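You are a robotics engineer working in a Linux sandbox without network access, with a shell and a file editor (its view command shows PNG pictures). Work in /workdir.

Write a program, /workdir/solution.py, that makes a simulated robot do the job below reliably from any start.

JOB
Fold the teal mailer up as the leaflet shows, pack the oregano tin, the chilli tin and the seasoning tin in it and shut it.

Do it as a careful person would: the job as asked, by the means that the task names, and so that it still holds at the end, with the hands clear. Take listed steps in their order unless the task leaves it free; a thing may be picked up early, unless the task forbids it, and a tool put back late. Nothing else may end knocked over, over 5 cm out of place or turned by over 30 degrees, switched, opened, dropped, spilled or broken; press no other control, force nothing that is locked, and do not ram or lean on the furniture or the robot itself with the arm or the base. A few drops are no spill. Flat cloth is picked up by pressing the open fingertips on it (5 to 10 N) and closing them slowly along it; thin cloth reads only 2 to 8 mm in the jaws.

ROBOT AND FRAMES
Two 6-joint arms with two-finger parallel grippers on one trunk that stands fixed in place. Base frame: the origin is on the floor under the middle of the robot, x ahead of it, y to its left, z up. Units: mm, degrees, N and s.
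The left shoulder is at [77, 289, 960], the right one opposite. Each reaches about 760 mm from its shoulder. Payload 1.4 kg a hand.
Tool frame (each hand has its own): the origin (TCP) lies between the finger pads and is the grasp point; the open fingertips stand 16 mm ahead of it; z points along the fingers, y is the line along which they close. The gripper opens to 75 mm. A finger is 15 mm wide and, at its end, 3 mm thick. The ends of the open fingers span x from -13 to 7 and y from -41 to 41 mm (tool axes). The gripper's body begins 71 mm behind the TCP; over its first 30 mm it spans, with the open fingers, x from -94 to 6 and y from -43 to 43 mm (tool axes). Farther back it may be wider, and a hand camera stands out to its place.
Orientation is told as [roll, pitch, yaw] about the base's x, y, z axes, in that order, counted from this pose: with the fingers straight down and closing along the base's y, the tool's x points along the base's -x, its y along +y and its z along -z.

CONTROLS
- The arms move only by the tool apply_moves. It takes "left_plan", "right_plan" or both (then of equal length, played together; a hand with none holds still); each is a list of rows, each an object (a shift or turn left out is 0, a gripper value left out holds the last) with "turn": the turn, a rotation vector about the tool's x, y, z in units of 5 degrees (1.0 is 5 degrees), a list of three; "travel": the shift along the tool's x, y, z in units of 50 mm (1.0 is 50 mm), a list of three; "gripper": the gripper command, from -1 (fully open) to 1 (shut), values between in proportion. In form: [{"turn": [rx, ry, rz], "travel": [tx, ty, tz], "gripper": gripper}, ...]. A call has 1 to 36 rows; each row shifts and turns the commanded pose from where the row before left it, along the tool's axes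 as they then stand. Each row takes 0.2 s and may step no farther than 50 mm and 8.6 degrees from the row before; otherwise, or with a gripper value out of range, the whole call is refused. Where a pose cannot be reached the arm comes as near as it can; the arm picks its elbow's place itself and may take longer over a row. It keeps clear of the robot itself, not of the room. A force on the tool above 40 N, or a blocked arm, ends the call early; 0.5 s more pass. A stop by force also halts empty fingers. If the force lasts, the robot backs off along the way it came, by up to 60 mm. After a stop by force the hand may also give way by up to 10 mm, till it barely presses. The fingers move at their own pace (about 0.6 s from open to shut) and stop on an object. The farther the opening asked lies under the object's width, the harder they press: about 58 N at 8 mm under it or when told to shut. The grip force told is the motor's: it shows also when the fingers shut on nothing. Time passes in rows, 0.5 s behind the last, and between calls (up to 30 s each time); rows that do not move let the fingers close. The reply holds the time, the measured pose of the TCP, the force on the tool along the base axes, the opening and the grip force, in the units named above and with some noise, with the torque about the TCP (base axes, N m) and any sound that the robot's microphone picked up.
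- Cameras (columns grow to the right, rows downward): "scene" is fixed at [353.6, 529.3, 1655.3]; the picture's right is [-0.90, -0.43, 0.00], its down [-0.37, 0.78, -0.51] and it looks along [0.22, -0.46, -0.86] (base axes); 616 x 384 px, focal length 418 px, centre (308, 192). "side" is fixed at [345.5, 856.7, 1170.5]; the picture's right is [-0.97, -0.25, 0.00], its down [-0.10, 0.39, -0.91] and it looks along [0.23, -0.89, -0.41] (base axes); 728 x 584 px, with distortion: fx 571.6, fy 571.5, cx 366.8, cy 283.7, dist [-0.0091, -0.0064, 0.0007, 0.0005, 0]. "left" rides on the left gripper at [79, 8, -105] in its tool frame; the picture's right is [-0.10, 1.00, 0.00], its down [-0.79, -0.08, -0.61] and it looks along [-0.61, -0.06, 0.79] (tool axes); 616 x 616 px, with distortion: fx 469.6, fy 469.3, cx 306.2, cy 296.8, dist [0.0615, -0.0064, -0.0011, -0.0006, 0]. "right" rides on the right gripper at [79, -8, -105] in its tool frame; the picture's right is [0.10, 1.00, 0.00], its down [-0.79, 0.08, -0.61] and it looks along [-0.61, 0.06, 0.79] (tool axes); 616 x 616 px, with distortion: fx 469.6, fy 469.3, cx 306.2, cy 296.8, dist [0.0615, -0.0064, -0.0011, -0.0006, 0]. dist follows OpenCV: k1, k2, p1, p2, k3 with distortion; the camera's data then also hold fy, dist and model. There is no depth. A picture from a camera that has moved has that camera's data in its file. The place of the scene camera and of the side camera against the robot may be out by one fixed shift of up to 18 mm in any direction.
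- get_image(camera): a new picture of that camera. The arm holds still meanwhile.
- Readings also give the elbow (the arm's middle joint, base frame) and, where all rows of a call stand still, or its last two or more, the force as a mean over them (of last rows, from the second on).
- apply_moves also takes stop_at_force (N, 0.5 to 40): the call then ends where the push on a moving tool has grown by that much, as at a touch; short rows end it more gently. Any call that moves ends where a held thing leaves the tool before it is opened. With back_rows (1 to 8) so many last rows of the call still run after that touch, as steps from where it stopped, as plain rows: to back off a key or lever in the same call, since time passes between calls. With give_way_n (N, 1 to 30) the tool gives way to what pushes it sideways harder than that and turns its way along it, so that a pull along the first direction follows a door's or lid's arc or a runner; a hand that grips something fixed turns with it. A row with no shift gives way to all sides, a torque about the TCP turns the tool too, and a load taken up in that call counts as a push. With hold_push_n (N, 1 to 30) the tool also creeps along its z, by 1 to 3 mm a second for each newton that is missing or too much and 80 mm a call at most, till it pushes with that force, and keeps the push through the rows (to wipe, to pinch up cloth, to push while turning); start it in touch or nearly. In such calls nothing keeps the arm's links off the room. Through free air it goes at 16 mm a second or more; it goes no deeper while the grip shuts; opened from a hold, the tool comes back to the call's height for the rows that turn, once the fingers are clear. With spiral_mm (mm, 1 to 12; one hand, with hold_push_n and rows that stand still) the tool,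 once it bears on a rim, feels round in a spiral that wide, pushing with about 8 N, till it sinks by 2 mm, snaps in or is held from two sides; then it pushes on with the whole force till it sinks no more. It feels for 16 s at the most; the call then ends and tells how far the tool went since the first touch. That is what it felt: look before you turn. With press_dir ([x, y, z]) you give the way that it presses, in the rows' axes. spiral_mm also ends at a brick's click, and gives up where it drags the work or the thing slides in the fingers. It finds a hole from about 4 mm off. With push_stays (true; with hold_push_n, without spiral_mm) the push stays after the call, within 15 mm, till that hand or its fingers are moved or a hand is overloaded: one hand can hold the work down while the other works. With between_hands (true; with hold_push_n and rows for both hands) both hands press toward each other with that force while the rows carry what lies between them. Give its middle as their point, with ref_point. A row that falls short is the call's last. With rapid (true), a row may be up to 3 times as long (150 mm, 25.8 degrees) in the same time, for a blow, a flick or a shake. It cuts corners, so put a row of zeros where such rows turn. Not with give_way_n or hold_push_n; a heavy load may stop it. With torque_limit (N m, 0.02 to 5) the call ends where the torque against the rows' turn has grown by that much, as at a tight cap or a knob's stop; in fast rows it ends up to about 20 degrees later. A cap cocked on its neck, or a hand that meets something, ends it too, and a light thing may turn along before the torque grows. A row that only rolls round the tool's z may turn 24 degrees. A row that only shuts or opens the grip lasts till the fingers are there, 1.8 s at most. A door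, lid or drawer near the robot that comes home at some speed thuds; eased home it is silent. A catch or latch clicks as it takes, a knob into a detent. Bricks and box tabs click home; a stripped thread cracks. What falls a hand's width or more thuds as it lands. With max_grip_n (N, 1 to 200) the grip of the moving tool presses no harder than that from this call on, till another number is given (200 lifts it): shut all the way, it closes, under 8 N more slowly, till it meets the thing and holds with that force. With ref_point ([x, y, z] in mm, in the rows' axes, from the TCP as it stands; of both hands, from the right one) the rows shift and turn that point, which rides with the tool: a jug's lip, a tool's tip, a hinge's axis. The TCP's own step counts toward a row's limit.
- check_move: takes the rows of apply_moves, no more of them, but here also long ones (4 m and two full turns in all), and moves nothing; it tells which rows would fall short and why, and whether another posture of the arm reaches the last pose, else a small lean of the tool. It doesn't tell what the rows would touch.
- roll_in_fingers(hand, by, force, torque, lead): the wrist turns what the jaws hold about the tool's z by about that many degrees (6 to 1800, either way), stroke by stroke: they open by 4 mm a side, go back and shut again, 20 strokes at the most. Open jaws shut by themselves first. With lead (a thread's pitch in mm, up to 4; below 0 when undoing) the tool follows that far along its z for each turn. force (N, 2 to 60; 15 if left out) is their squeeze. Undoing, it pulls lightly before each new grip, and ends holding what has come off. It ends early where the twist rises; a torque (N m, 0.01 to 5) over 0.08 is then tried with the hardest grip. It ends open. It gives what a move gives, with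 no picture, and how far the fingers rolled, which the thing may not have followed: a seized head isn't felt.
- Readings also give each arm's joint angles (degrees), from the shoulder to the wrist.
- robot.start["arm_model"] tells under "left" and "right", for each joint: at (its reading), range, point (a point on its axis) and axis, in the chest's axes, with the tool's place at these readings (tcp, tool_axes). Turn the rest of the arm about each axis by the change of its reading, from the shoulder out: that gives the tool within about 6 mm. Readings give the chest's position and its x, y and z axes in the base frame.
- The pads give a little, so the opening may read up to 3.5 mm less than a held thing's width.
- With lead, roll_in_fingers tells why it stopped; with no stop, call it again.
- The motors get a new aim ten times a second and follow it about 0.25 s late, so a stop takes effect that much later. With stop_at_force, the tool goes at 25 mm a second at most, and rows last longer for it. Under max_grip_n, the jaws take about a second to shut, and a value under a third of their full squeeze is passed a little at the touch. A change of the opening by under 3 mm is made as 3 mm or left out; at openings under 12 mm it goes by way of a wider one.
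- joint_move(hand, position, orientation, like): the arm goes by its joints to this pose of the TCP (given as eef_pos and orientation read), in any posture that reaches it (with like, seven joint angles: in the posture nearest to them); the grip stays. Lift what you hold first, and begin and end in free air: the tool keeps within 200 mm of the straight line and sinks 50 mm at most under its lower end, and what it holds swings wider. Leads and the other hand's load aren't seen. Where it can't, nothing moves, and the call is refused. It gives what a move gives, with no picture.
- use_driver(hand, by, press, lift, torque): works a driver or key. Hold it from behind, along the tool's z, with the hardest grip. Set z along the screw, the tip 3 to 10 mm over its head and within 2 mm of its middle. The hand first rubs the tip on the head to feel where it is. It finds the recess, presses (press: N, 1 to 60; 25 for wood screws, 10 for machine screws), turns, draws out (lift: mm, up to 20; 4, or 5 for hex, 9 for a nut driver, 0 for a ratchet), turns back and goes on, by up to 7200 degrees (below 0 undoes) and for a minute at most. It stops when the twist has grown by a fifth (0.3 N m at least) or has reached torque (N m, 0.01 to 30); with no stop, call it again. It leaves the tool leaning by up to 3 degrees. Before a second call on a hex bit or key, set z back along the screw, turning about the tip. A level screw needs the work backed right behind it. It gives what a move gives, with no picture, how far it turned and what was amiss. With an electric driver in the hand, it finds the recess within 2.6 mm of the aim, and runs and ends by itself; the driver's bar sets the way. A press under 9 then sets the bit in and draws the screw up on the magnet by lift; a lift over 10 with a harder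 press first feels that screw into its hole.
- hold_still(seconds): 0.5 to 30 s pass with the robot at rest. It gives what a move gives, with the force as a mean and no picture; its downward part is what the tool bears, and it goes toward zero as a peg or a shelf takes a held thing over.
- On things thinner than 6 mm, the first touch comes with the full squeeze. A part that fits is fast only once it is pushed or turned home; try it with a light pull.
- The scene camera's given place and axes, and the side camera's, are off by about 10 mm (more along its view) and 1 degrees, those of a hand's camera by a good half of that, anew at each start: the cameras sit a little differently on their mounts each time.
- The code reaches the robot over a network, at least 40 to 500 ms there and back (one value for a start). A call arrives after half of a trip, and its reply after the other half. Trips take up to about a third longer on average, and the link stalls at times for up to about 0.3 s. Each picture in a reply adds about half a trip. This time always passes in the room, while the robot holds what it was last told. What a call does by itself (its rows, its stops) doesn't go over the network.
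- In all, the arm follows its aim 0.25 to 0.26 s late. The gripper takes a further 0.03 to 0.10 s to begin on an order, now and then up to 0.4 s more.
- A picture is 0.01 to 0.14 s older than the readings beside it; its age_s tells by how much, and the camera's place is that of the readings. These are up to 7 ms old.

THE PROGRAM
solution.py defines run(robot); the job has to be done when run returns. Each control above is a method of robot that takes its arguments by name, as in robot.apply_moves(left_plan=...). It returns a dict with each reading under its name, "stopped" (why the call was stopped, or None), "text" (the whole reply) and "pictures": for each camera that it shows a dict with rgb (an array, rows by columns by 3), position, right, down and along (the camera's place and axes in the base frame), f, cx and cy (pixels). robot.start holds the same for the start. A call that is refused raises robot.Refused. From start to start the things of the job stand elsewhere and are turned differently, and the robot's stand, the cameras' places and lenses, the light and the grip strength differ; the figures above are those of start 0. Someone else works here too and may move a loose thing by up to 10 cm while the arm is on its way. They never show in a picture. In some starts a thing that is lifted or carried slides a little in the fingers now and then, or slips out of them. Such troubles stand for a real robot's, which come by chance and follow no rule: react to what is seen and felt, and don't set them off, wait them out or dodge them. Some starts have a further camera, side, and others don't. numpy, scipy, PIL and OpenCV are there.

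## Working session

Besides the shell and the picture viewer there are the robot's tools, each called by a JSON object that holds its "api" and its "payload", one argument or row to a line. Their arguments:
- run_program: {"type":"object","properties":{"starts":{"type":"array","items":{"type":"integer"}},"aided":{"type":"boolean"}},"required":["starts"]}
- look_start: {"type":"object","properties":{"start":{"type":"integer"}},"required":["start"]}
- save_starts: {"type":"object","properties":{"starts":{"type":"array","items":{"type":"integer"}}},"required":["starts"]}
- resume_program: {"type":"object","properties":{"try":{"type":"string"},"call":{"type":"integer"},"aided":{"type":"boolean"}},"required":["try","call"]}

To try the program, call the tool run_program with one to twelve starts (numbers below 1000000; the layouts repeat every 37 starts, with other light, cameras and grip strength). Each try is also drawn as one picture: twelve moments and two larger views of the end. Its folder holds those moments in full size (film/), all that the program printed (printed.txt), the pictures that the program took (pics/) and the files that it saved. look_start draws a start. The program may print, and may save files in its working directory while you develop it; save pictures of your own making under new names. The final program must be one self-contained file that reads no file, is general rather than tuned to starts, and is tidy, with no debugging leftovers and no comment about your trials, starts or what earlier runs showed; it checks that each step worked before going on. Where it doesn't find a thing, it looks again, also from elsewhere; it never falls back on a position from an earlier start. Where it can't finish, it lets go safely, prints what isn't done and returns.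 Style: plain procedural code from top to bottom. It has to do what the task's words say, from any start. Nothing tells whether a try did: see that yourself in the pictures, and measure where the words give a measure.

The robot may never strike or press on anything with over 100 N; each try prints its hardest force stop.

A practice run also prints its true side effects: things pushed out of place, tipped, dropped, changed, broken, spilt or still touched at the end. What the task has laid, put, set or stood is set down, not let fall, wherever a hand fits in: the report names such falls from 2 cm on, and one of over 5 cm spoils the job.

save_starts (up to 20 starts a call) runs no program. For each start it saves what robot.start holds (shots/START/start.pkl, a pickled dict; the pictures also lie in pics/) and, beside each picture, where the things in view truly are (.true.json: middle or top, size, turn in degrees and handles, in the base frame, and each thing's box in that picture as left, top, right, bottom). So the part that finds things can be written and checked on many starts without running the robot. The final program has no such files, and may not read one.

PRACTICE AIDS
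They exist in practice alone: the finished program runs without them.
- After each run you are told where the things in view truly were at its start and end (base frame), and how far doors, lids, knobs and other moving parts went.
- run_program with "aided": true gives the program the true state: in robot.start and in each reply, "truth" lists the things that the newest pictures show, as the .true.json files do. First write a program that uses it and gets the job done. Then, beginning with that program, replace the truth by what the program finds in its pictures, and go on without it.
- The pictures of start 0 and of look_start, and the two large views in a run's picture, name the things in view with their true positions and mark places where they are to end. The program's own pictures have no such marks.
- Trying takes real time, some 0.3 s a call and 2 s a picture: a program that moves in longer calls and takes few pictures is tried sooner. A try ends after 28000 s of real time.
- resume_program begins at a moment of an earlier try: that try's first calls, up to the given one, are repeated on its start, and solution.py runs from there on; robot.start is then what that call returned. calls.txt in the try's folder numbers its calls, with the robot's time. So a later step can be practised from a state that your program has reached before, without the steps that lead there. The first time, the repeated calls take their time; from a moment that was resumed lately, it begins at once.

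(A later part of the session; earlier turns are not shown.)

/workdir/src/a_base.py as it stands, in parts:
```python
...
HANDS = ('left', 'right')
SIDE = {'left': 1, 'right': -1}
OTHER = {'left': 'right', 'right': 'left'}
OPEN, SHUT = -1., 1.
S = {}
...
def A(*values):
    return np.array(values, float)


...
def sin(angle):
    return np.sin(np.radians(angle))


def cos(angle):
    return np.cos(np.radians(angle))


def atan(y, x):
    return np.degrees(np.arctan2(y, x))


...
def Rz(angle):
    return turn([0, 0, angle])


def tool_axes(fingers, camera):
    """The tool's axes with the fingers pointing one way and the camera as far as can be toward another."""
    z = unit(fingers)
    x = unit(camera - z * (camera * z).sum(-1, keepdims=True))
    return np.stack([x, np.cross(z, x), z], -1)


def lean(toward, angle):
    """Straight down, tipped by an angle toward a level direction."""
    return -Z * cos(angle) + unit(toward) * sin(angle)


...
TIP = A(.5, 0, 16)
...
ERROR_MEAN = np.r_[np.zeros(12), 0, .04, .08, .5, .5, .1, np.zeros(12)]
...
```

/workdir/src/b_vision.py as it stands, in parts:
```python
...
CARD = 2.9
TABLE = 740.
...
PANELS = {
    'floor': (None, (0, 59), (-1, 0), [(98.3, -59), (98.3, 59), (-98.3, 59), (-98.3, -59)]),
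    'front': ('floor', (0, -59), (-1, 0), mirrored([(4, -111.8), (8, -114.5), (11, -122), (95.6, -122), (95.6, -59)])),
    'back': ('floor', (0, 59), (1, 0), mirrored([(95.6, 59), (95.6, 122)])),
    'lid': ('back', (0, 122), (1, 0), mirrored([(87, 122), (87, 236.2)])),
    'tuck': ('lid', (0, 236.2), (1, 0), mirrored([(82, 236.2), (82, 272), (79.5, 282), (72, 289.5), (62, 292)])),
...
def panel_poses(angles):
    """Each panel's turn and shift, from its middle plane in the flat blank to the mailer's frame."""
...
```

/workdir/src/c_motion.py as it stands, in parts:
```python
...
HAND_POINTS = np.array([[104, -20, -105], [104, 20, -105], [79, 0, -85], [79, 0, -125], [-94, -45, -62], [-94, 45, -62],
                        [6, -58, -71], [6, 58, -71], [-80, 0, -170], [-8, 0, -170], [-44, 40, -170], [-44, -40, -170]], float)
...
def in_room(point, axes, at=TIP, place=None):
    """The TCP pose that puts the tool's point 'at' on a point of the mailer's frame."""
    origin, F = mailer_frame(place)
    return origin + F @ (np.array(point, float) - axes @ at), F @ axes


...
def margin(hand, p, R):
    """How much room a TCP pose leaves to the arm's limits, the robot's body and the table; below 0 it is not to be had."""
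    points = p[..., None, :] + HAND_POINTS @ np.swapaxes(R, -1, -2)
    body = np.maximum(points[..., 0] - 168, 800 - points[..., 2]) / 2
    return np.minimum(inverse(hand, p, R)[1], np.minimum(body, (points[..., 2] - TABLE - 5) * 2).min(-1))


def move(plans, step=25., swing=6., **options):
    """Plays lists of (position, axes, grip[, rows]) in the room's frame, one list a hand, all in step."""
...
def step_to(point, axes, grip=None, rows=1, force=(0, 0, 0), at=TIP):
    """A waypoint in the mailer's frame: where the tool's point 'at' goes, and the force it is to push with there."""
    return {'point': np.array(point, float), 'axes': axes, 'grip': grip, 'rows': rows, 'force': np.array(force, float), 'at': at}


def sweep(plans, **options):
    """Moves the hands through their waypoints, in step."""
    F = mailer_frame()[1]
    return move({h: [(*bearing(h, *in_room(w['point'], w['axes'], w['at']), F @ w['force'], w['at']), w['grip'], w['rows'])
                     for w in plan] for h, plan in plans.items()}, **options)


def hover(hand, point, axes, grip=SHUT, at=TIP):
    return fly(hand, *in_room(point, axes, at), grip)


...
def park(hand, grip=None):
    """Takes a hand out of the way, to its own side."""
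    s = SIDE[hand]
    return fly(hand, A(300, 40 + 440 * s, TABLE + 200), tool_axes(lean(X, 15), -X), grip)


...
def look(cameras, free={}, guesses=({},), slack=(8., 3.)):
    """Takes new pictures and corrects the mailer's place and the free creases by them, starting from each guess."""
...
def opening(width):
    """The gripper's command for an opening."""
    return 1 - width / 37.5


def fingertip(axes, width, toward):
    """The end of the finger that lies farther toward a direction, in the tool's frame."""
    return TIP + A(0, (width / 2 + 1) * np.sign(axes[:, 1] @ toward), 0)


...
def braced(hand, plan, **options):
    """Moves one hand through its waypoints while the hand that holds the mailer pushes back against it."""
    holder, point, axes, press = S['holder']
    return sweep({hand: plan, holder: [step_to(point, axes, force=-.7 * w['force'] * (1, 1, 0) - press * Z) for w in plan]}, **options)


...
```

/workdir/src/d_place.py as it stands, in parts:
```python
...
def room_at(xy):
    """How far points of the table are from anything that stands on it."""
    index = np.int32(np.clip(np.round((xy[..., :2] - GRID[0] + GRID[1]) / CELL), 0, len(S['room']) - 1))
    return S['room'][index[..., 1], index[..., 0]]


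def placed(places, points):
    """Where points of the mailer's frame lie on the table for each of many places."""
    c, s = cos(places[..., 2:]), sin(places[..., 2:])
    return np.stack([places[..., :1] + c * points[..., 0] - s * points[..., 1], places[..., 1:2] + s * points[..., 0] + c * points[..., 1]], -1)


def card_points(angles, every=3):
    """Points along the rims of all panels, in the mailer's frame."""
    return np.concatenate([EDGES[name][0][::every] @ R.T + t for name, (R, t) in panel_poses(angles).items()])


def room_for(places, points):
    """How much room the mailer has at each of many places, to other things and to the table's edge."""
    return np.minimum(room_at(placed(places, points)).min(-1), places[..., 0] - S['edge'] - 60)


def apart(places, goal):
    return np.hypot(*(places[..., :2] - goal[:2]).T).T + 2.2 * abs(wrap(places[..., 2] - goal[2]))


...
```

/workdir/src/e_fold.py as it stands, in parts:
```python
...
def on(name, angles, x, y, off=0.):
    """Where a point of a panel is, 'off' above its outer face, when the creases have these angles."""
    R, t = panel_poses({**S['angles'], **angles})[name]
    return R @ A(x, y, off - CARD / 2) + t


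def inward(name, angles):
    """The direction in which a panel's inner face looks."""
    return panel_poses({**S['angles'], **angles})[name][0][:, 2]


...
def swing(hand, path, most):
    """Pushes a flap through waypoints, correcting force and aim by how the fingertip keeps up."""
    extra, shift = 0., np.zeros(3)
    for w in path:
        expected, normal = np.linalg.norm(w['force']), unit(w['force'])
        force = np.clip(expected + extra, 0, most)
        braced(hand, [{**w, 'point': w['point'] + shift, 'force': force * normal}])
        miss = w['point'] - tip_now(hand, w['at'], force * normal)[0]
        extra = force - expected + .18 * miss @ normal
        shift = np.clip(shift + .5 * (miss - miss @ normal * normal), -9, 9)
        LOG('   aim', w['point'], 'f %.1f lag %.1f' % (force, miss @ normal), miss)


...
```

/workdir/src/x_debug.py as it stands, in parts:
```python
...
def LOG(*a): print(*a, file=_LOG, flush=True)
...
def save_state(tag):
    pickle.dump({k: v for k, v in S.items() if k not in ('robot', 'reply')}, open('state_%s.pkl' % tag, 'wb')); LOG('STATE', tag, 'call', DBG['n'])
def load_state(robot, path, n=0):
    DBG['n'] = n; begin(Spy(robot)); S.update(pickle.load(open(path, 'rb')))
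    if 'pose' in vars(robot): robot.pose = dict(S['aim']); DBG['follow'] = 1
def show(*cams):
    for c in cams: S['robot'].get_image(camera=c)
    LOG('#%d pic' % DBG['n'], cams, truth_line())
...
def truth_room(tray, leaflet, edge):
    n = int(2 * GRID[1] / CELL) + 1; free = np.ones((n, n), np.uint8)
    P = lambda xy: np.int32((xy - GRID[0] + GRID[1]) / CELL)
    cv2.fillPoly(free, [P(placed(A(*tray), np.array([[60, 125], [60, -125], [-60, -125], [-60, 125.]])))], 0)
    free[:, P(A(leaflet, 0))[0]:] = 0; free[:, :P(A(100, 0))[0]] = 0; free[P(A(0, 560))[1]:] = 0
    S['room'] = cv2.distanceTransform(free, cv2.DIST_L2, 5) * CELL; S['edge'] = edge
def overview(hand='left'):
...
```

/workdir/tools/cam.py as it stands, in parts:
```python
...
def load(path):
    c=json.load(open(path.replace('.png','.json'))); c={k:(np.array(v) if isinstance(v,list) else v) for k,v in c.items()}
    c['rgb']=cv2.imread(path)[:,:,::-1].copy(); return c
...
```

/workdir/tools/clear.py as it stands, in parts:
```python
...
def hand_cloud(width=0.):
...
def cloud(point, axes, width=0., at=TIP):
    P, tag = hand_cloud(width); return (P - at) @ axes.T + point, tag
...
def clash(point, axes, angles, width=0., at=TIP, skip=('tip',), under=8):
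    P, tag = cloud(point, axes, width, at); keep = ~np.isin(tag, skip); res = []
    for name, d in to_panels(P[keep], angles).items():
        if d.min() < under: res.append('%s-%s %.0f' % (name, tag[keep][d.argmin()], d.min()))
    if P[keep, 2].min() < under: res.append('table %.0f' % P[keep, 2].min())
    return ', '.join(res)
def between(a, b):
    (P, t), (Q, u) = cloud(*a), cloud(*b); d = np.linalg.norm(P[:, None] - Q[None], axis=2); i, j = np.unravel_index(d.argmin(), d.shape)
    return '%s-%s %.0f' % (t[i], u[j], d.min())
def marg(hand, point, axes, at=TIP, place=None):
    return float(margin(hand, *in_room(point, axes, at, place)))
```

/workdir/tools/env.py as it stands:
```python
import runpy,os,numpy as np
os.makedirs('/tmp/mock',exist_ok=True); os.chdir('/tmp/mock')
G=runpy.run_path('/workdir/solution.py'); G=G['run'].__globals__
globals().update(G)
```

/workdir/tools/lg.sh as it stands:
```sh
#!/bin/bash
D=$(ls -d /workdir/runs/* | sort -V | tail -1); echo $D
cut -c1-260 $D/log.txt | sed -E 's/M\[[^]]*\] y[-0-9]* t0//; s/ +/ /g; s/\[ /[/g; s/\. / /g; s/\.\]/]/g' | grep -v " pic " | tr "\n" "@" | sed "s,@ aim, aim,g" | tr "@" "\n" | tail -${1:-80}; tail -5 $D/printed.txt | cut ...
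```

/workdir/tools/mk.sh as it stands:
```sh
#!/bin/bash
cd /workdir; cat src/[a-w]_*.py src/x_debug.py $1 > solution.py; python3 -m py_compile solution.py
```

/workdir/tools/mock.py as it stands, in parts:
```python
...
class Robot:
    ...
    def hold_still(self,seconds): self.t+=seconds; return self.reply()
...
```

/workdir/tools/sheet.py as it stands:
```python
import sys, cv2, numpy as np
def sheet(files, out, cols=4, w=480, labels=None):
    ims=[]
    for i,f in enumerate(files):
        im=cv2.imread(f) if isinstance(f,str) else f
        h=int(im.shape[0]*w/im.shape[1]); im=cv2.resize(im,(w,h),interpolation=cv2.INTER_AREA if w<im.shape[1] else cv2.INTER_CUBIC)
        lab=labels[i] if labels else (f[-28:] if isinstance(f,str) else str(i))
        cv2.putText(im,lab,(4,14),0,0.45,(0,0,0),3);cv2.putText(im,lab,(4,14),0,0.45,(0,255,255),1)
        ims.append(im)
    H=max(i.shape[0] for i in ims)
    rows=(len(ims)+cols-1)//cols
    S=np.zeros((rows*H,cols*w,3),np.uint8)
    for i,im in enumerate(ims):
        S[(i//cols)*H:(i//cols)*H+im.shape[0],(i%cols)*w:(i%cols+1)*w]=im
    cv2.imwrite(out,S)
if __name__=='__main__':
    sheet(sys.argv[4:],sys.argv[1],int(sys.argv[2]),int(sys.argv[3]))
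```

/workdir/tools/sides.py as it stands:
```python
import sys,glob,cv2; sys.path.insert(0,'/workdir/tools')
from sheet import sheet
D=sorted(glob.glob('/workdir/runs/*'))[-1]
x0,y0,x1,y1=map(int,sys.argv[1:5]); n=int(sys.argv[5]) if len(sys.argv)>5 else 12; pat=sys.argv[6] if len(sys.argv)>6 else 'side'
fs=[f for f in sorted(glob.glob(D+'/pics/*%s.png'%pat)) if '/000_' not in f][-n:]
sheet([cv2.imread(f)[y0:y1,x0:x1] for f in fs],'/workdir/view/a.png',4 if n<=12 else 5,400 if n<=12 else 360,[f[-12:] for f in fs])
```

```bash
cd /workdir
python3 - <<'E'
s=open('/workdir/src/e_fold.py').read()
s=s.replace("""        extra = force - expected + .18 * miss @ normal
""","""        extra = force - expected + np.clip(.18 * miss @ normal, -.9, .9)
""").replace("shift + .5 * (miss - miss @ normal * normal)","shift + np.clip(.5 * (miss - miss @ normal * normal), -2.5, 2.5)")
open('/workdir/src/e_fold.py','w').write(s)
E
cat > src/f_sides.py <<'E'


# ---------------------------------------------------------------- the ears and the side walls

def gripping_pose(hand):
    """Where and how a hand holds the front wall, at its own end."""
    s = -SIDE[hand]
    return A(62 * s, -59, 38), tool_axes(lean(-s * X, 32), s * X)


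def grip_front(hand):
    """Takes the standing front wall between the fingers."""
    point, axes = gripping_pose(hand)
    top = on('front', {}, point[0], -112, CARD / 2) * (1, 1, 0) + point[2] * Z
    hover(hand, top + 60 * Z, axes, opening(36))
    sweep({hand: [step_to(top, axes, rows=5), step_to(point, axes, opening(12), rows=4), step_to(point, axes, SHUT, rows=4)]})
    S['holder'] = hand, point, axes, 0
    S['angles']['front'] = 90


def press_down(force, lift=0.):
    """Presses the held mailer on the table, or lifts its front."""
    hand, point, axes, _ = S['holder']
    sweep({hand: [step_to(point + lift * Z, axes, rows=5, force=-force * Z)]})
    S['holder'] = hand, point, axes, force


def carry(place):
    """Slides the held mailer to a new place."""
    hand, point, axes, _ = S['holder']
    press_down(0, 5)
    count = int(apart(S['place'], place) / 25) + 1
    move({hand: [(*in_room(point + 5 * Z, axes, place=way), None, 2) for way in np.linspace(S['place'], place, count + 1)[1:]]})
    S['place'] = np.array(place, float)


def drop_front():
    """Lets go of the front wall."""
    press_down(0)
    hand, point, axes, _ = S.pop('holder')
    sweep({hand: [step_to(point, axes, opening(30), rows=3), step_to(point + 70 * Z, axes)]})


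def ear_path(hand, wall, angles, load=1.):
    """The way of a fingertip on the outer face of an ear."""
    s, name = -SIDE[hand], wall + ' ear ' + hand[0].upper()
    axes = Rz(18 * s) @ tool_axes(lean(-s * X, 15), -s * X)
    return [step_to(on(name, {wall: 88, name: angle}, 136 * s, 84 if wall == 'back' else -84, -2.5 - 3 * abs(sin(angle))), axes, rows=2,
                    force=load * (1 + abs(angle) / 60) * inward(name, {wall: 88, name: angle})) for angle in angles]


def roll_path(hand, y=-22):
    """The way of the fingers that raise a side wall and roll it over: one follows the inner wall, one backs the outer."""
    s, side = -SIDE[hand], hand[0].upper()
    stages = np.array([(10, 4, 52), (25, 12, 52), (38, 20, 50), (51, 27, 48), (64, 34, 46), (77, 42, 44), (88, 52, 40), (90, 70, 32),
                       (90, 88, 23), (90, 105, 15), (90, 122, 9), (90, 138, 4), (90, 153, 1), (90, 167, 0)], float)
    path = []
    for outer, roll, slope in stages:
        angles = {'outer ' + side: outer, 'top ' + side: roll / 2, 'inner ' + side: roll / 2}
        point, normal = on('inner ' + side, angles, 211 * s, y, -1), inward('inner ' + side, angles)
        width = np.interp(outer, (25, 51), (0, 60)) if outer < 80 else (103 - s * point[0]) / cos(slope)
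        axes = tool_axes(lean(-s * X, slope), -Y)
        force = (1.2 + roll / 45) * normal
        force -= s * X * max(0, 220 + s * np.cross(point - 98 * s * X, force)[1]) / 60 * (roll > 80)
        path.append(step_to(point, axes, opening(width), 2, force, fingertip(axes, width, -s * X)))
    return path
E
echo "
def run(robot): pass" > /tmp/empty.py; tools/mk.sh /tmp/empty.py
cat > /tmp/t2.py <<'E'
exec(open('/workdir/tools/env.py').read()); exec(open('/workdir/tools/clear.py').read())
S.update(angles={'back':83,'front':88,'lid':-21}, error={h:ERROR_MEAN*0 for h in HANDS}, place=A(400,200,-80))
for hand in HANDS:
    H=gripping_pose(OTHER[hand]); s=-SIDE[hand]; side=hand[0].upper()
    groups={'hold':[(OTHER[hand],*H,TIP)], 'ears':[(hand,w['point'],w['axes'],TIP) for wall in ('front','back') for w in ear_path(hand,wall,(-30,30,90,150))],
      'roll':[(hand,w['point'],w['axes'],w['at']) for w in roll_path(hand)]+[(hand,A(250*s,-30,15),roll_path(hand)[0]['axes'],TIP)]}
    if hand=='right':
        print('holder',clash(*H,{**S['angles'],'front ear L':90,'back ear L':90},skip=('tip','finger')))
        for wall in ('front','back'):
            for e,w in zip((-10,30,90,120,150),ear_path(hand,wall,(-10,30,90,120,150))):
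                print(wall,e,w['point'].round(),clash(w['point'],w['axes'],{**S['angles'],wall:88,wall+' ear R':e,**({'front ear R':85} if wall=='back' else {})}),'|',between(H,(w['point'],w['axes'])))
        for w in roll_path(hand):
            wd=(1-w['grip'])*37.5
            print(w['point'].round(),round(wd),w['force'],clash(w['point'],w['axes'],{**S['angles'],'front ear R':90,'back ear R':90},wd,w['at']),'|',between(H,(w['point'],w['axes'],wd,w['at'])))
    print(hand)
    for yaw in (-50,-65,-80,-95,-110):
        row=[]
        for x in (370,430):
            for y in (100,160,220,280):
                pl=A(x,y,yaw); row.append('/'.join('%3.0f'%min(marg(h,p,R,at,pl) for h,p,R,at in g) for g in groups.values()))
        print(yaw,' | '.join(row))
E
python3 /tmp/t2.py
```

```text
left
-50  26/-25/-37 |  29/ -8/-37 |  10/ -8/-37 | -12/ -8/-37 |  21/-16/-23 |   5/ -1/-23 | -13/ 12/-23 | -32/ 16/-23
-65  46/  4/-23 |  50/  6/-23 |  29/  6/-23 |   6/  6/-23 |  41/  7/ -5 |  26/ 19/ -5 |   8/ 31/ -5 | -13/ 34/ -5
-80  52/ 20/  4 |  52/ 20/  4 |  42/ 20/  4 |  18/ 20/ -4 |  60/ 27/ 34 |  43/ 33/ 20 |  23/ 27/  6 |   1/ 16/-19
-95  38/ 34/ 16 |  38/ 31/  3 |  38/ 26/-15 |  23/ 20/-29 |  67/ 13/  5 |  54/ 10/-16 |  31/  3/-26 |   7/ -6/-37
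-110  27/ 16/-20 |  27/ 16/-27 |  27/ 12/-32 |  20/  5/-46 |  57/-13/-27 |  56/-14/-39 |  32/-17/-54 |   7/-24/-70
holder 
front -10 [135. -71.  26.] front ear R-finger -1 | finger-cam 82
front 30 [133. -44.  27.] front ear R-finger -1 | finger-cam 80
front 90 [102. -19.  28.] front ear R-finger 4 | rail-cam 51
front 120 [ 80. -21.  28.] front ear R-finger 4 | rail-cam 29
front 150 [ 62. -35.  27.] front ear R-finger 1 | rail-cam 12
back -10 [135.  71.  26.] back ear R-finger -1 | rail-cam 107
back 30 [133.  44.  27.] back ear R-finger -0, wing R-rail 1 | rail-cam 98
back 90 [102.  19.  28.] back ear R-finger 4, wing R-rail 3 | rail-cam 60
back 120 [80. 21. 28.] back ear R-finger 1, wing R-rail -1 | rail-cam 40
back 150 [62. 35. 27.] back-finger 5, lid-rail -1, back ear R-finger -1, wing R-rail -1 | rail-cam 28
[209. -22.  22.] 0 [-0.3  0.   1.3]  | finger-tip 267
[197. -22.  55.] 0 [-0.9  0.   1.2]  | finger-tip 241
[177. -22.  80.] 30 [-1.4  0.   0.9]  | finger-tip 214
[152. -22.  98.] 60 [-1.8  0.   0.4]  | finger-tip 184
[123. -22. 108.] 60 [-1.9  0.  -0.3]  | finger-tip 154
[ 93. -22. 108.] 60 [-1.9  0.  -1. ]  | finger-tip 125
[ 66. -22. 100.] 48 [-1.5  0.  -1.8]  | finger-tip 105
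[ 55. -22.  87.] 57 [-0.9  0.  -2.6]  | finger-finger 98
[ 51. -22.  73.] 57 [-1.2  0.  -3.2]  | finger-finger 91
[ 51. -22.  60.] 54 [-1.   0.  -3.4]  | finger-finger 83
[ 55. -22.  47.] 49 [-0.8  0.  -3.3]  | finger-rail 78
[ 62. -22.  37.] 42 [-0.7  0.  -2.9]  | finger-rail 73
[ 70. -22.  29.] 33 [-0.6  0.  -2.1] front ear R-finger 8 | finger-rail 74
[ 80. -22.  24.] 23 [-0.5  0.  -1.1] front ear R-finger 8 | finger-rail 78
right
-50   2/-46/-44 |   2/-61/-48 |   2/-78/-55 |   2/-97/-64 |  32/-72/-74 |  30/-86/-78 |  29/-103/-84 |  31/-120/-92
-65  20/-17/  6 |  20/-31/ -1 |  20/-47/-23 |  20/-65/-47 |  38/-45/-23 |  35/-57/-23 |  36/-72/-43 |  40/-89/-65
-80  31/ 15/ 32 |  29/  2/ 11 |  31/-14/-12 |  15/-31/-36 |  45/-13/  9 |  44/-25/-10 |  33/-39/-31 |  20/-55/-54
-95  40/ -1/ 19 |  26/ -7/ 19 |  11/-13/ -2 |  -3/-18/-26 |  37/  4/ 20 |  25/ -2/  1 |  13/ -7/-21 |   1/-27/-44
-110  19/-25/-19 |   6/-32/-19 |  -7/-36/-19 | -18/-40/-19 |  17/-17/  7 |   6/-24/  7 |  -5/-29/-13 | -14/-33/-36
```

```bash
cd /workdir; cat > /tmp/t3.py <<'E'
exec(open('/workdir/tools/env.py').read())
L=pickle.load(open('/workdir/an/layouts.pkl','rb'))
out=[]
for s in range(37):
    T=L[s]; t=T.get('narrow packing tray'); m=T['teal mailer']
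    if t is None: out.append('%d none'%s); continue
    P=placed(A(*t['centre'][:2],t['yaw']),np.array([(x,y) for x in np.linspace(-60,60,7) for y in np.linspace(-125,125,26)]))
    B=placed(A(*m['centre'][:2],m['yaw']),card_points({})[:,:2])
    f=lambda a,b:(P[(P[:,0]>a)&(P[:,0]<b),1].max() if ((P[:,0]>a)&(P[:,0]<b)).any() else -999)
    out.append('%d e%d/%d t%d,%d,%d'%(s,B[:,0].min(),B[:,0].max(),f(280,380),f(380,480),f(480,600)))
print('; '.join(out))
E
python3 /tmp/t3.py
```

```text
0 none; 1 e142/589 t-128,-139,-999; 2 e180/635 t-999,-240,-137; 3 none; 4 e287/703 t-999,-146,-97; 5 none; 6 none; 7 e341/766 t-85,-99,-114; 8 none; 9 none; 10 none; 11 none; 12 e221/671 t-237,-207,-202; 13 none; 14 none; 15 e279/729 t-999,-81,-90; 16 none; 17 none; 18 none; 19 e210/661 t-154,-124,-199; 20 none; 21 e170/624 t-32,-73,-114; 22 none; 23 e155/620 t-999,-186,-192; 24 none; 25 none; 26 e171/620 t-57,-39,-999; 27 e167/601 t-239,-206,-190; 28 none; 29 none; 30 e295/745 t-107,-79,-68; 31 e187/630 t-231,-173,-148; 32 none; 33 none; 34 none; 35 e170/625 t-40,-58,-135; 36 none
```

```bash
cd /workdir; cat > /tmp/t3.py <<'E'
exec(open('/workdir/tools/env.py').read())
L=pickle.load(open('/workdir/an/layouts.pkl','rb'))
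out=[]; names=set()
for s in range(37):
    T=L[s]; names|={k for k in T if 'mailer' not in k}; m=T['teal mailer']
    tins=np.array([T[k]['centre'][:2] for k in T if k.endswith(' tin')])
    if len(tins)<2: out.append('%d none'%s); continue
    d=tins[np.argmax(np.linalg.norm(tins-tins[0],axis=1))]-tins[0]
    P=placed(A(*tins.mean(0),atan(d[1],d[0])),np.array([(y,x) for x in np.linspace(-60,60,7) for y in np.linspace(-125,125,26)]))
    B=placed(A(*m['centre'][:2],m['yaw']),card_points({})[:,:2])
    f=lambda a,b:('%d'%P[(P[:,0]>a)&(P[:,0]<b),1].max() if ((P[:,0]>a)&(P[:,0]<b)).any() else '.')
    out.append('%d e%d/%d t%s,%s,%s%s'%(s,B[:,0].min(),B[:,0].max(),f(280,380),f(380,480),f(480,600),'' if len(tins)==3 else '?'))
print('; '.join(out)); print(names)
E
python3 /tmp/t3.py
```

```text
0 e274/724 t.,-151,-113; 1 e142/589 t-128,-139,.; 2 e180/635 t.,-240,-137; 3 e112/567 t-133,-86,-30; 4 e287/703 t.,-145,-97; 5 e279/695 t.,-82,-18; 6 e303/746 t.,.,-126; 7 e341/766 t-84,-98,-114; 8 e278/728 t.,.,-48; 9 e258/709 t.,-48,-60; 10 e214/643 t-24,-6,4; 11 e225/675 t.,-140,-87; 12 e221/671 t-237,-207,-201; 13 e231/681 t-156,-145,-131; 14 e259/710 t.,-95,-48; 15 e279/729 t.,-81,-90; 16 e237/688 t.,-72,-74; 17 e195/633 t.,-154,-23; 18 e207/652 t-6,-14,-50; 19 e210/661 t-154,-125,-199; 20 e171/621 t.,-46,-25; 21 e170/624 t-31,-73,-116; 22 e290/740 t.,.,-235; 23 e155/620 t.,-186,-192; 24 e287/701 t.,-76,-38; 25 e186/633 t.,-246,-26; 26 e171/620 t-57,-38,.; 27 e167/601 t-239,-207,-191; 28 e293/734 t.,.,-9; 29 e278/731 t-80,-16,53; 30 e295/745 t-107,-81,-68; 31 e187/630 t-231,-173,-149; 32 e348/771 t.,-59,-23; 33 e263/695 t.,.,-65; 34 e227/672 t-36,20,2; 35 e170/625 t-40,-58,-135; 36 e274/726 t.,-189,-70
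{'oregano tin', 'chilli tin', 'narrow packing tray', 'seasoning tin'}
```

```bash
cd /workdir; cat > /tmp/t4.py <<'E'
exec(open('/workdir/tools/env.py').read()); exec(open('/workdir/tools/clear.py').read())
import itertools
S.update(angles={'back':80,'front':88,'lid':-18}, error={h:ERROR_MEAN*0 for h in HANDS}, place=A(400,200,-80))
hand='right'; H=gripping_pose('left'); HP=cloud(*H)[0]
from scipy.spatial import cKDTree
tree=cKDTree(HP); P0,tag=hand_cloud()
def pts(angles,names):
    out=[]
    for n,(R,t) in panel_poses(angles).items():
        if n in names:
            o=np.float32(PANELS[n][3]); g=[(x,y,0) for x in np.arange(o[:,0].min(),o[:,0].max()+1,4) for y in np.arange(o[:,1].min(),o[:,1].max()+1,4) if cv2.pointPolygonTest(o,(float(x),float(y)),False)>=0]
            out.append(np.array(g)@R.T+t)
    return cKDTree(np.concatenate(out))
places=[A(x,y,w) for x in (350,400) for y in (160,240) for w in (-65,-80,-95)]
for wall in ('front','back'):
  for e,w in zip((-10,40,90,150),ear_path(hand,wall,(-10,40,90,150))):
    ang={**S['angles'],wall:88,wall+' ear R':e,**({'front ear R':85} if wall=='back' else {})}
    others=pts(ang,['front','back','lid','wing R','tuck']+[k+' ear R' for k in ('front','back') if k!=wall]); own=pts(ang,[wall+' ear R'])
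    n=inward(wall+' ear R',ang); res=[]
    for slew,l,roll in itertools.product(range(-45,46,15),(30,40,50),(60,90,120,150,180)):
        R=Rz(slew)@tool_axes(lean(-X,l),-X)@Rz(-roll)
        P=(P0-TIP)@R.T+w['point']; body=tag!='tip'
        c=min(others.query(P)[0].min()-2,P[body,2].min()-18,tree.query(P)[0].min()-15,20); co=own.query(P[body])[0].min()
        m=max(marg(hand,w['point'],R,TIP,pl) for pl in places if pl[1]==240)
        res.append((min(c,2*co,m),slew,l,roll,int(c),int(co),int(m)))
    print(wall,e,R[:,0].round(1),[r[1:] for r in sorted(res)[::-1][:6]])
E
python3 /tmp/t4.py
```

```text
front -10 [ 0.5  0.5 -0.8] [(-45, 50, 90, 16, 5, 45), (-45, 40, 60, 14, 5, 23), (45, 50, 120, 15, 5, 38), (-45, 40, 90, 20, 3, 47), (-45, 30, 120, 20, 3, 49), (-30, 40, 60, 14, 3, 40)]
front 40 [ 0.5  0.5 -0.8] [(-30, 40, 90, 20, 10, 45), (-45, 40, 90, 20, 13, 53), (-45, 30, 90, 20, 10, 43), (-30, 30, 60, 19, 9, 38), (-45, 30, 60, 19, 9, 25), (-15, 50, 90, 18, 10, 52)]
front 90 [ 0.5  0.5 -0.8] [(-15, 40, 120, 20, 13, 38), (-15, 40, 90, 20, 14, 42), (-15, 30, 120, 20, 10, 39), (-15, 30, 90, 20, 10, 40), (-15, 30, 60, 20, 10, 37), (-30, 40, 120, 20, 13, 50)]
front 150 [ 0.5  0.5 -0.8] [(15, 40, 150, 19, 9, 40), (30, 40, 150, 19, 8, 24), (15, 30, 120, 14, 7, 23), (0, 40, 150, 13, 7, 38), (15, 30, 150, 19, 6, 24), (0, 40, 90, 15, 5, 40)]
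back -10 [ 0.5  0.5 -0.8] [(30, 50, 120, 15, 5, 9), (15, 50, 120, 15, 3, 35), (30, 40, 60, 14, 3, 7), (30, 50, 90, 16, 3, 6), (0, 40, 90, 14, 3, 48), (-30, 50, 90, 16, 3, 51)]
back 40 [ 0.5  0.5 -0.8] [(0, 50, 90, 18, 9, 50), (15, 50, 90, 16, 12, 44), (0, 40, 60, 15, 8, 40), (-15, 50, 120, 14, 7, 62), (-15, 50, 90, 18, 6, 52), (-15, 40, 60, 15, 5, 38)]
back 90 [ 0.5  0.5 -0.8] [(-30, 50, 90, 17, 14, 49), (-30, 40, 90, 17, 11, 44), (-15, 40, 60, 16, 13, 34), (-30, 40, 60, 15, 12, 35), (-30, 50, 120, 15, 15, 52), (-30, 30, 60, 15, 9, 26)]
back 150 [ 0.5  0.5 -0.8] [(-45, 30, 60, 11, 10, 17), (-45, 40, 60, 9, 13, 19), (-45, 50, 90, 7, 12, 44), (-45, 40, 180, 12, 3, 38), (-30, 40, 180, 9, 3, 46), (-30, 40, 60, 6, 10, 27)]
```

```bash
cd /workdir; python3 - <<'E'
s=open('/workdir/src/f_sides.py').read()
old=s[s.index('def ear_path'):s.index('def roll_path')]
new='''def ear_path(hand, wall, angles, load=1.):
    """The way of a fingertip on the outer face of an ear."""
    s, name = -SIDE[hand], wall + ' ear ' + hand[0].upper()
    slews, y = ((5, 0, -30, -42), 82) if wall == 'back' else ((-42, -38, -15, 3), -82)
    path = []
    for angle in angles:
        axes = Rz(s * np.interp(angle, (-10, 40, 90, 150), slews)) @ tool_axes(lean(-s * X, 46), -Y)
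        normal = inward(name, {wall: 88, name: angle})
        at = max((TIP + A(x, 0, 0) for x in (-5, 5)), key=lambda corner: axes @ corner @ normal)
        path.append(step_to(on(name, {wall: 88, name: angle}, 135 * s, y, -1.5), axes, None, 2, load * (.8 + abs(angle) / 60) * normal, at))
    return path


'''
s=s.replace(old,new)
open('/workdir/src/f_sides.py','w').write(s)
s=open('/tmp/t2.py').read()
s=s.replace("(hand,w['point'],w['axes'],TIP) for wall","(hand,w['point'],w['axes'],w['at']) for wall")
s=s.replace("""'roll':[(hand,w['point'],w['axes'],w['at']) for w in roll_path(hand)]+[(hand,A(250*s,-30,15),roll_path(hand)[0]['axes'],TIP)]}""","""'pre':[(hand,w['point'],w['axes'],w['at']) for w in roll_path(hand)[:5]]+[(hand,A(250*s,-30,15),roll_path(hand)[0]['axes'],TIP)],'roll':[(hand,w['point'],w['axes'],w['at']) for w in roll_path(hand)[1:]]}""")
s=s.replace("""if wall=='back' else {})}),'|',between(H,(w['point'],w['axes'])))""","""if wall=='back' else {})},0,w['at']),'|',between(H,(w['point'],w['axes'],0,w['at'])))""")
s=s.replace("        for w in roll_path(hand):\n","        for w in []:\n").replace("(-50,-65,-80,-95,-110)","(-65,-80,-95)").replace("(370,430)","(340,420)").replace("(100,160,220,280)","(80,160,240)")
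open('/tmp/t2.py','w').write(s)
E
tools/mk.sh /tmp/empty.py; python3 /tmp/t2.py
```

```text
left
-65  44/-126/-33/-33 |  44/-63/-33/-33 |  31/-39/-33/-33 |  39/ -6/ -7/  5 |  30/ -6/ -7/  5 |   4/ -6/ -7/  5
-80  37/-31/ -9/ -2 |  37/-31/ -9/ -2 |  37/-31/ -9/ -2 |  60/  1/ 29/ 37 |  47/  1/ 21/ 26 |  19/  1/  1/  8
-95  23/-17/ 23/ 27 |  23/-17/  7/ 12 |  23/-17/-13/ -4 |  63/ -2/ 12/ 18 |  57/-12/-10/  0 |  26/-26/-28/-28
holder 
front -10 [134. -70.  24.] front ear R-finger -0 | rail-cam 165
front 30 [131. -42.  25.] front ear R-finger 6 | rail-cam 156
front 90 [ 98. -20.  26.]  | finger-rail 157
front 120 [ 78. -24.  26.]  | finger-rail 138
front 150 [ 62. -37.  25.] front ear R-finger 7, back ear R-rail 3 | tip-tip 120
back -10 [134.  70.  24.] back ear R-finger -1 | rail-rail 215
back 30 [131.  42.  25.] back ear R-finger 6 | rail-rail 202
back 90 [98. 20. 26.]  | finger-cam 130
back 120 [78. 24. 26.]  | finger-cam 99
back 150 [62. 37. 25.] back ear R-finger 8, wing R-rail 3 | finger-cam 66
right
-65   5/-16/ 14/ 20 |   5/-29/ 22/  9 |   5/-46/ 16/-22 |  38/-55/-18/-10 |  33/-67/-18/-19 |  35/-82/-23/-47
-80  19/-16/ 36/ 30 |  19/-16/ 36/ 21 |  19/-16/ 36/-11 |  44/-15/ 33/ 19 |  41/-23/ 36/ -7 |  28/-37/ 25/-35
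-95  33/-26/  4/ 10 |  26/-26/  4/ 10 |   4/-26/  4/ -1 |  42/  5/ 36/ 30 |  25/  5/ 36/  4 |   8/  5/ 36/-25
```

```bash
cd /workdir; python3 - <<'E'
s=open('/workdir/src/f_sides.py').read()
old=s[s.index('def ear_path'):s.index('def roll_path')]
new='''def make_way(hand, plans):
    """Slides the held mailer to where the other hand can best follow one of these plans, and tells which."""
    holder, point, axes, _ = S['holder']
    grid = np.stack(np.meshgrid(np.arange(260, 581, 20.), np.arange(0, 381, 20.), np.arange(-130, 11, 7.)), -1).reshape(-1, 3)
    places, rim = np.r_[S['place'][None], grid], card_points(S['angles'], 5)
    room = np.minimum(room_for(places, rim[rim[:, 2] < 35]), S['far'] - placed(places, rim)[..., 0].max(-1))
    base = np.minimum(room, reach(holder, places, [step_to(point, axes)]))
    scores = [np.minimum(np.minimum(base, reach(hand, places, plan)), 14) - .01 * apart(places, S['place']) for plan in plans]
    which, where = np.unravel_index(np.argmax(scores), (len(plans), len(places)))
    LOG('make_way', hand, which, places[where], '%.1f' % scores[which][where])
    if where:
        carry(places[where])
    return which


def ear_path(hand, wall, angles, low, load=1.):
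    """The way of a fingertip on the outer face of an ear, for a hand that is upright or lies low."""
    s, name = -SIDE[hand], wall + ' ear ' + hand[0].upper()
    slews, y = ((5, 0, -28, -40), 82) if wall == 'back' else ((-38, -35, -15, 3), -82)
    path = []
    for angle in angles:
        axes = Rz(18 * s) @ tool_axes(lean(-s * X, 20), -s * X)
        if low:
            axes = Rz(s * np.interp(angle, (-10, 40, 90, 150), slews)) @ tool_axes(lean(-s * X, 46), -Y)
        normal = inward(name, {wall: 88, name: angle})
        at = TIP + A(5 * np.clip(3 * axes[:, 0] @ normal, -1, 1), 0, 0)
        path.append(step_to(on(name, {wall: 88, name: angle}, 135 * s, y, -1.5), axes, SHUT, 2, load * (.8 + abs(angle) / 60) * normal, at))
    return path


def beside(hand, w, height=0.):
    """A waypoint moved out to the hand's own side, clear of the ears and wings."""
    return {**w, 'point': A(-190 * SIDE[hand], w['point'][1], w['point'][2] + height), 'force': np.zeros(3), 'rows': 1}


def fold_ear(hand, wall, end=150):
    """Folds an ear far in and holds it there, so that it springs back to about square."""
    def plans(low):
        way_in = ear_path(hand, wall, (-38,), low, 0)
        way_out = ear_path(hand, wall, np.linspace(end, 55, 5), low, 0)
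        return ([beside(hand, way_in[0], 70), beside(hand, way_in[0])] + way_in, ear_path(hand, wall, np.linspace(-5, end, 10), low),
                way_out + [beside(hand, way_out[-1]), beside(hand, way_out[-1], 70)])

    way_in, path, way_out = plans(make_way(hand, [sum(plans(low), []) for low in (False, True)]))
    press_down(14)
    hover(hand, way_in[0]['point'], way_in[0]['axes'], SHUT, way_in[0]['at'])
    braced(hand, way_in)
    swing(hand, path, 6)
    S['reply'] = S['robot'].hold_still(seconds=5)
    show('side')
    braced(hand, way_out)


'''
s=s.replace(old,new)
open('/workdir/src/f_sides.py','w').write(s)
s=open('/workdir/src/d_place.py').read()
s=s.replace('def apart(','''def reach(hand, places, plan):
    """The least room to its limits that a hand has along waypoints, for each of many places of the mailer."""
    c, s, zero = cos(places[:, 2]), sin(places[:, 2]), np.zeros(len(places))
    F = np.stack([c, -s, zero, s, c, zero, zero, zero, zero + 1], -1).reshape(-1, 3, 3)
    least = np.inf
    for w in plan:
        p, R = np.c_[places[:, :2], zero + TABLE] + F @ (w['point'] - w['axes'] @ w['at']), F @ w['axes']
        points = p[:, None] + np.r_[HAND_POINTS, [w['at']]] @ np.swapaxes(R, 1, 2)
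        room = np.where(points[..., 2] < TABLE + 35, room_at(points), S['far'] - points[..., 0]).min(-1)
        least = np.minimum(least, np.minimum(margin(hand, p, R), room))
    return least


def apart(''')
open('/workdir/src/d_place.py','w').write(s)
s=open('/workdir/src/x_debug.py').read()
s=s.replace("S['edge'] = edge","S['edge'] = edge; S['far'] = leaflet")
open('/workdir/src/x_debug.py','w').write(s)
E
cat > exp/e19.py <<'E'


def run(robot):
    load_state(robot, '/workdir/runs/036_start12/state_b.pkl', 180); truth_room((390, -296, -73), 720, 245)
    S['angles'].update({'front': 85, 'front ear L': -6, 'front ear R': -6})
    sweep({'right': [step_to((-30, -200, 140), tool_axes(lean(Y, 35), -X))]}); park('right')
    hover('left', (-20, 0, 170), tool_axes(lean(X, 12), -X))
    look(['left'], {'front': 4., 'back': 4., 'lid': 3.})
    grip_front('left'); show('side'); save_state('a')
    for wall in ('front', 'back'):
        fold_ear('right', wall); show('side')
    save_state('b')
E
tools/mk.sh exp/e19.py; python3 tools/mock.py 12; grep make_way /tmp/mock/log.txt
```

```text
call 2 right margin (1.6, 5, [-5.0, -15.0, 130.0, 43.0, 78.0, 2.0], [308.0, -288.0, 927.0])
sim time 61.699999999999974 calls 43
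make_way right 1 [400. 140. -67.] 12.9
make_way right 1 [400. 140. -95.] 13.4
```

{"api": "resume_program", "payload": {
  "try": "runs/036_start12",
  "call": 180,
  "aided": true
}}

```text
start 12: the program ran to its end; ended at 458 s after 47 calls; force stops 0; side effects: gift front is still touched; picture: runs/037_start12/film.png
truly, at the start (base frame, mm): teal mailer middle [379.0, 58.0, 741.0], turned -66.0 degrees; oregano tin middle [316.0, -319.0, 753.0], turned -66.0 degrees; teal mailer inside top [383.0, 60.0, 743.0], turned -66.0 degrees; chilli tin middle [390.0, -296.0, 753.0], turned -83.0 degrees; seasoning tin middle [465.0, -273.0, 753.0], turned -69.0 degrees; teal mailer front wall middle [297.0, 21.0, 741.0], turned to 0.0 degrees (shut 90.0, open 0.0); teal mailer left front ear middle [248.0, 132.0, 741.0], turned to -0.0 degrees (shut 90.0, open 0.0); teal mailer left outer wall middle [326.0, 177.0, 741.0], turned to -0.0 degrees (shut 90.0, open 0.0); teal mailer right front ear middle [348.0, -89.0, 741.0], turned to -0.0 degrees (shut 90.0, open 0.0); teal mailer left wall top middle [312.0, 209.0, 741.0], turned to 0.0 degrees (shut 90.0, open 0.0); narrow packing tray middle [390.0, -296.0, 745.0], turned -73.0 degrees; teal mailer right outer wall middle [433.0, -60.0, 741.0], turned to -0.0 degrees (shut 90.0, open 0.0); teal mailer back wall middle [462.0, 96.0, 741.0], turned to -0.0 degrees (shut 90.0, open 0.0); teal mailer left inner wall middle [297.0, 240.0, 741.0], turned to 0.0 degrees (shut 90.0, open 0.0); teal mailer left back ear middle [411.0, 206.0, 741.0], turned to 0.0 degrees (shut 90.0, open 0.0); teal mailer right wall top middle [447.0, -92.0, 741.0], turned to 0.0 degrees (shut 90.0, open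 0.0)
truly, at the end (base frame, mm): teal mailer middle [415.0, 135.0, 742.0], turned -96.0 degrees; oregano tin middle [316.0, -319.0, 753.0], turned -66.0 degrees; teal mailer inside top [419.0, 134.0, 743.0], turned -96.0 degrees; chilli tin middle [390.0, -296.0, 753.0], turned -83.0 degrees; seasoning tin middle [465.0, -273.0, 753.0], turned -69.0 degrees; teal mailer left front ear middle [365.0, 262.0, 772.0], turned to -5.9 degrees (shut 90.0, open 0.0); teal mailer front wall middle [355.0, 141.0, 773.0], turned to 89.1 degrees (shut 90.0, open 0.0); teal mailer left outer wall middle [428.0, 264.0, 742.0], turned to 0.2 degrees (shut 90.0, open 0.0); teal mailer right inner wall middle [394.0, -63.0, 743.0], turned to 0.0 degrees (shut 90.0, open 0.0); teal mailer right wall top middle [398.0, -29.0, 742.0], turned to -0.0 degrees (shut 90.0, open 0.0); teal mailer right back ear middle [449.0, 33.0, 779.0], turned to 82.6 degrees (shut 90.0, open 0.0); teal mailer left wall top middle [431.0, 299.0, 742.0], turned to -0.0 degrees (shut 90.0, open 0.0); teal mailer right outer wall middle [401.0, 5.0, 742.0], turned to 0.7 degrees (shut 90.0, open 0.0); teal mailer right lid wing middle [520.0, 13.0, 845.0], turned to -0.0 degrees (shut 90.0, open 0.0); teal mailer right front ear middle [372.0, 44.0, 772.0], turned to 91.5 degrees (shut 90.0, open 0.0); teal mailer left back ear middle [500.0, 247.0, 768.0], turned to -10.4 degrees (shut 90.0, open 0.0)
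truly, parts that move: teal mailer front wall turns from 90 (shut) to 0 (open) degrees: 0 at the start, 0 to 142.3 on the way, 89.1 at the end; teal mailer left front ear turns from 90 (shut) to 0 (open) degrees: -0 at the start, -16.9 to -0 on the way, -5.9 at the end; teal mailer left outer wall turns from 90 (shut) to 0 (open) degrees: -0 at the start, -0 to 0.8 on the way, 0.2 at the end; teal mailer right front ear turns from 90 (shut) to 0 (open) degrees: -0 at the start, -16.9 to 155.1 on the way, 91.5 at the end; teal mailer left wall top turns from 90 (shut) to 0 (open) degrees: 0 at the start, 0 to 0 on the way, -0 at the end; teal mailer right outer wall turns from 90 (shut) to 0 (open) degrees: -0 at the start, -0 to 0.8 on the way, 0.7 at the end; teal mailer back wall turns from 90 (shut) to 0 (open) degrees: -0 at the start, -0 to 79.1 on the way, 70.5 at the end; teal mailer left inner wall turns from 90 (shut) to 0 (open) degrees: 0 at the start, 0 to 0 on the way, -0 at the end
```

```bash
cd /workdir; tools/lg.sh 70 | sed -E 's/[fb]eL[~=]-[0-9]+//g; s/lid=-2[01]//; s/L\[[^]]*\] F\[[^]]*\] w[0-9] R/R/; s/ F\[[^]]*\]//; s/aim \[[^]]*\]//; s/ +/ /g';  python3 tools/sides.py 200 100 560 370 5
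```

```text
/workdir/runs/037_start12
#181 t375 R[-34.5 -200.3 140.6] w0 | back=72 beR=-11 front=85 
#182 t378 R[79 -544.6 185.9] w0 | back=72 beR=-11 front=85 
#183 t379 L[-21.6 1 164.2] w0 | back=72 beR=-11 feR=-6 front=85 
#184 t380 L[-20.6 -1 171.6] w0 | back=72 beR=-11 feR=-6 front=85 
#185 look 123/141 moved [0.6 3.3 -0.1] sd [1.9 1.7 0.3] front=86(0.9) back=70(0.8) lid=-18(1.3) | back=72 beR=-11 feR=-6 front=85 
#186 t383 L[-62.1 -62.3 98.9] w36 | back=72 beR~-11 feR=-6 front=85 
#187 t386 L[-58.9 -60 41.2] w3 | back=71 beR~-11 feR=-6 front=89 
STATE a call 188
make_way right 1 [400 140 -67] 12.8
#189 t389 L[-59.5 -59.3 44.4] w3 | M[412 141 743] y-19 t1 back=71 beR~-11 feR=-6 front=88 
#190 t392 L[-75.4 2.7 46.5] w3 | M[419 135 744] y-68 t2 back=71 beR~-11 feR=-6 front=86 
#191 t394 L[-64.3 -60 39 ] w3 | back=72 beR~-11 feR=-6 front=89 
#192 t397 R[188 -90.4 96.5] w0 | back=72 beR~-11 feR=-6 front=89 lid~-20 
#193 t399 R[121.4 -89.6 27 ] w0 | back=72 beR~-11 feR=-6 front=89 lid~-20 
#194 t400 R[131.2 -64.9 31.5] w0 | back=72 beR=-11 feR=2 front=89 lid~-20 f 0.9 lag -4.7 [0.3 -4.5 -7.1]
#195 t402 R[131.4 -57.4 26.5] w0 | back=72 beR=-11 feR=10 front=89 lid~-20 f 0.2 lag -0.9 [0.4 -0.7 -1.8]
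#196 t403 R[129.4 -50.4 22.9] w0 | back=72 beR=-11 feR=19 front=89 lid~-20 f 0.3 lag 3.9 [-1 3.8 2.3]
#197 t404 R[124 -35.6 26.6] w0 | back=72 beR=-11 feR=38 front=89 lid~-20 f 1.3 lag 1.5 [-1 1.2 -0.8]
#198 t406 R[113.8 -22.1 29.2] w0 | back=72 beR=-11 feR=60 front=89 lid~-20 f 1.9 lag -2.2 [1.2 -2.5 -3.1]
#199 t407 R[104 -18.6 27.4] w0 | back=72 beR=-11 feR=75 front=89 lid~-20 f 1.7 lag -0.6 [0.7 0.5 -1.3]
#200 t408 R[92.1 -15.8 25.8] w0 | back=72 beR=-11 feR=94 front=89 lid~-20 f 1.9 lag -1.0 [0.9 0.7 0.3]
#201 t410 R[79.6 -19.2 25.9] w0 | back=72 beR=-11 feR=114 front=89 lid~-20 f 2.0 lag -1.6 [1.3 0.9 0.1]
#202 t411 R[68.4 -25.7 25 ] w0 | back=72 beR=-11 feR=135 front=90 lid~-20 f 2.0 lag -2.0 [1.7 1.1 0.7]
#203 t412 R[60.3 -35.1 24.5] w0 | back=72 beR=-11 feR=155 front=90 lid~-20 f 2.0 lag -1.9 [1.4 1.3 1 ]
#206 t423 R[188.7 -30.8 95.7] w0 | back=72 beR~-11 feR=92 front=90 lid~-20 
make_way right 1 [400 140 -95] 13.4
#208 t426 L[-61.6 -57.1 43.2] w3 | M[415 136 743] y-68 t1 back=72 beR~-11 feR=92 front=88 lid~-20 
#209 t428 L[-79.9 -18.4 47.5] w3 | M[420 134 745] y-95 t3 back~72 beR=-11 feR=91 front=86 lid~-20 
#210 t430 L[-63.5 -59.3 38.6] w3 | back=72 beR=-11 feR~91 front=89 lid~-20 
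#211 t431 R[188.5 90.9 99.4] w0 | back=72 beR=-11 feR~91 front=89 lid~-20 
#212 t432 R[189.8 90.4 91.6] w0 | back=72 beR=-11 feR~91 front=89 lid~-20 
#213 t434 R[124.8 92 22.7] w0 | back=72 beR=-11 feR=91 front=89 lid~-20 
#214 t435 R[135.8 68.2 16 ] w0 | back~72 beR=8 feR=91 front=89 lid~-20 f 0.9 lag -2.1 [-1.3 2.2 8 ]
#215 t437 R[135.7 59.9 20.2] w0 | back~72 beR=16 feR=91 front=89 lid~-20 f 0.6 lag 1.5 [-1 -1.2 4.4]
#216 t438 R[132.3 48.9 21.3] w0 | back~72 beR=30 feR=91 front=89 lid~-20 f 1.2 lag 2.2 [-0.9 -1.9 3.6]
#217 t439 R[124 35.5 24.5] w0 | back~72 beR=50 feR=91 front=89 lid~-20 f 1.9 lag -1.8 [1 1.7 0.9]
#218 t440 R[112.9 27.6 26 ] w0 | back=79 beR=68 feR=91 front=89 lid~-20 f 1.8 lag -4.0 [3.3 2.4 -0.1]
#219 t442 R[104.7 25.4 26.7] w0 | back=79 beR=79 feR=91 front=89 lid~-20 f 1.4 lag -1.0 [0.9 0.2 -0.4]
#220 t443 R[92.4 26.3 27.7] w0 | back=78 beR=96 feR=91 front=89 lid~-20 f 1.5 lag -1.8 [1.5 -1.6 -1 ]
#221 t444 R[79.2 26.9 30.7] w0 | back=78 beR=112 feR=91 front=89 lid~-20 f 1.5 lag -2.2 [1.5 -2 -3.9]
#222 t446 R[65.6 31 33.1] w0 | back=75 beR=127 feR=91 front=89 lid~-20 f 1.4 lag -3.9 [2.8 -3 -6.5]
#223 t447 R[57.4 36.7 29.2] w0 | back=70 beR=140 feR=91 front=89 f 1.0 lag -2.6 [0.7 -2.6 -3.2]
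#226 t457 R[191 31.8 89.1] w0 | back~70 beR=83 feR=92 front=89 lid~-21 
STATE b call 227
```

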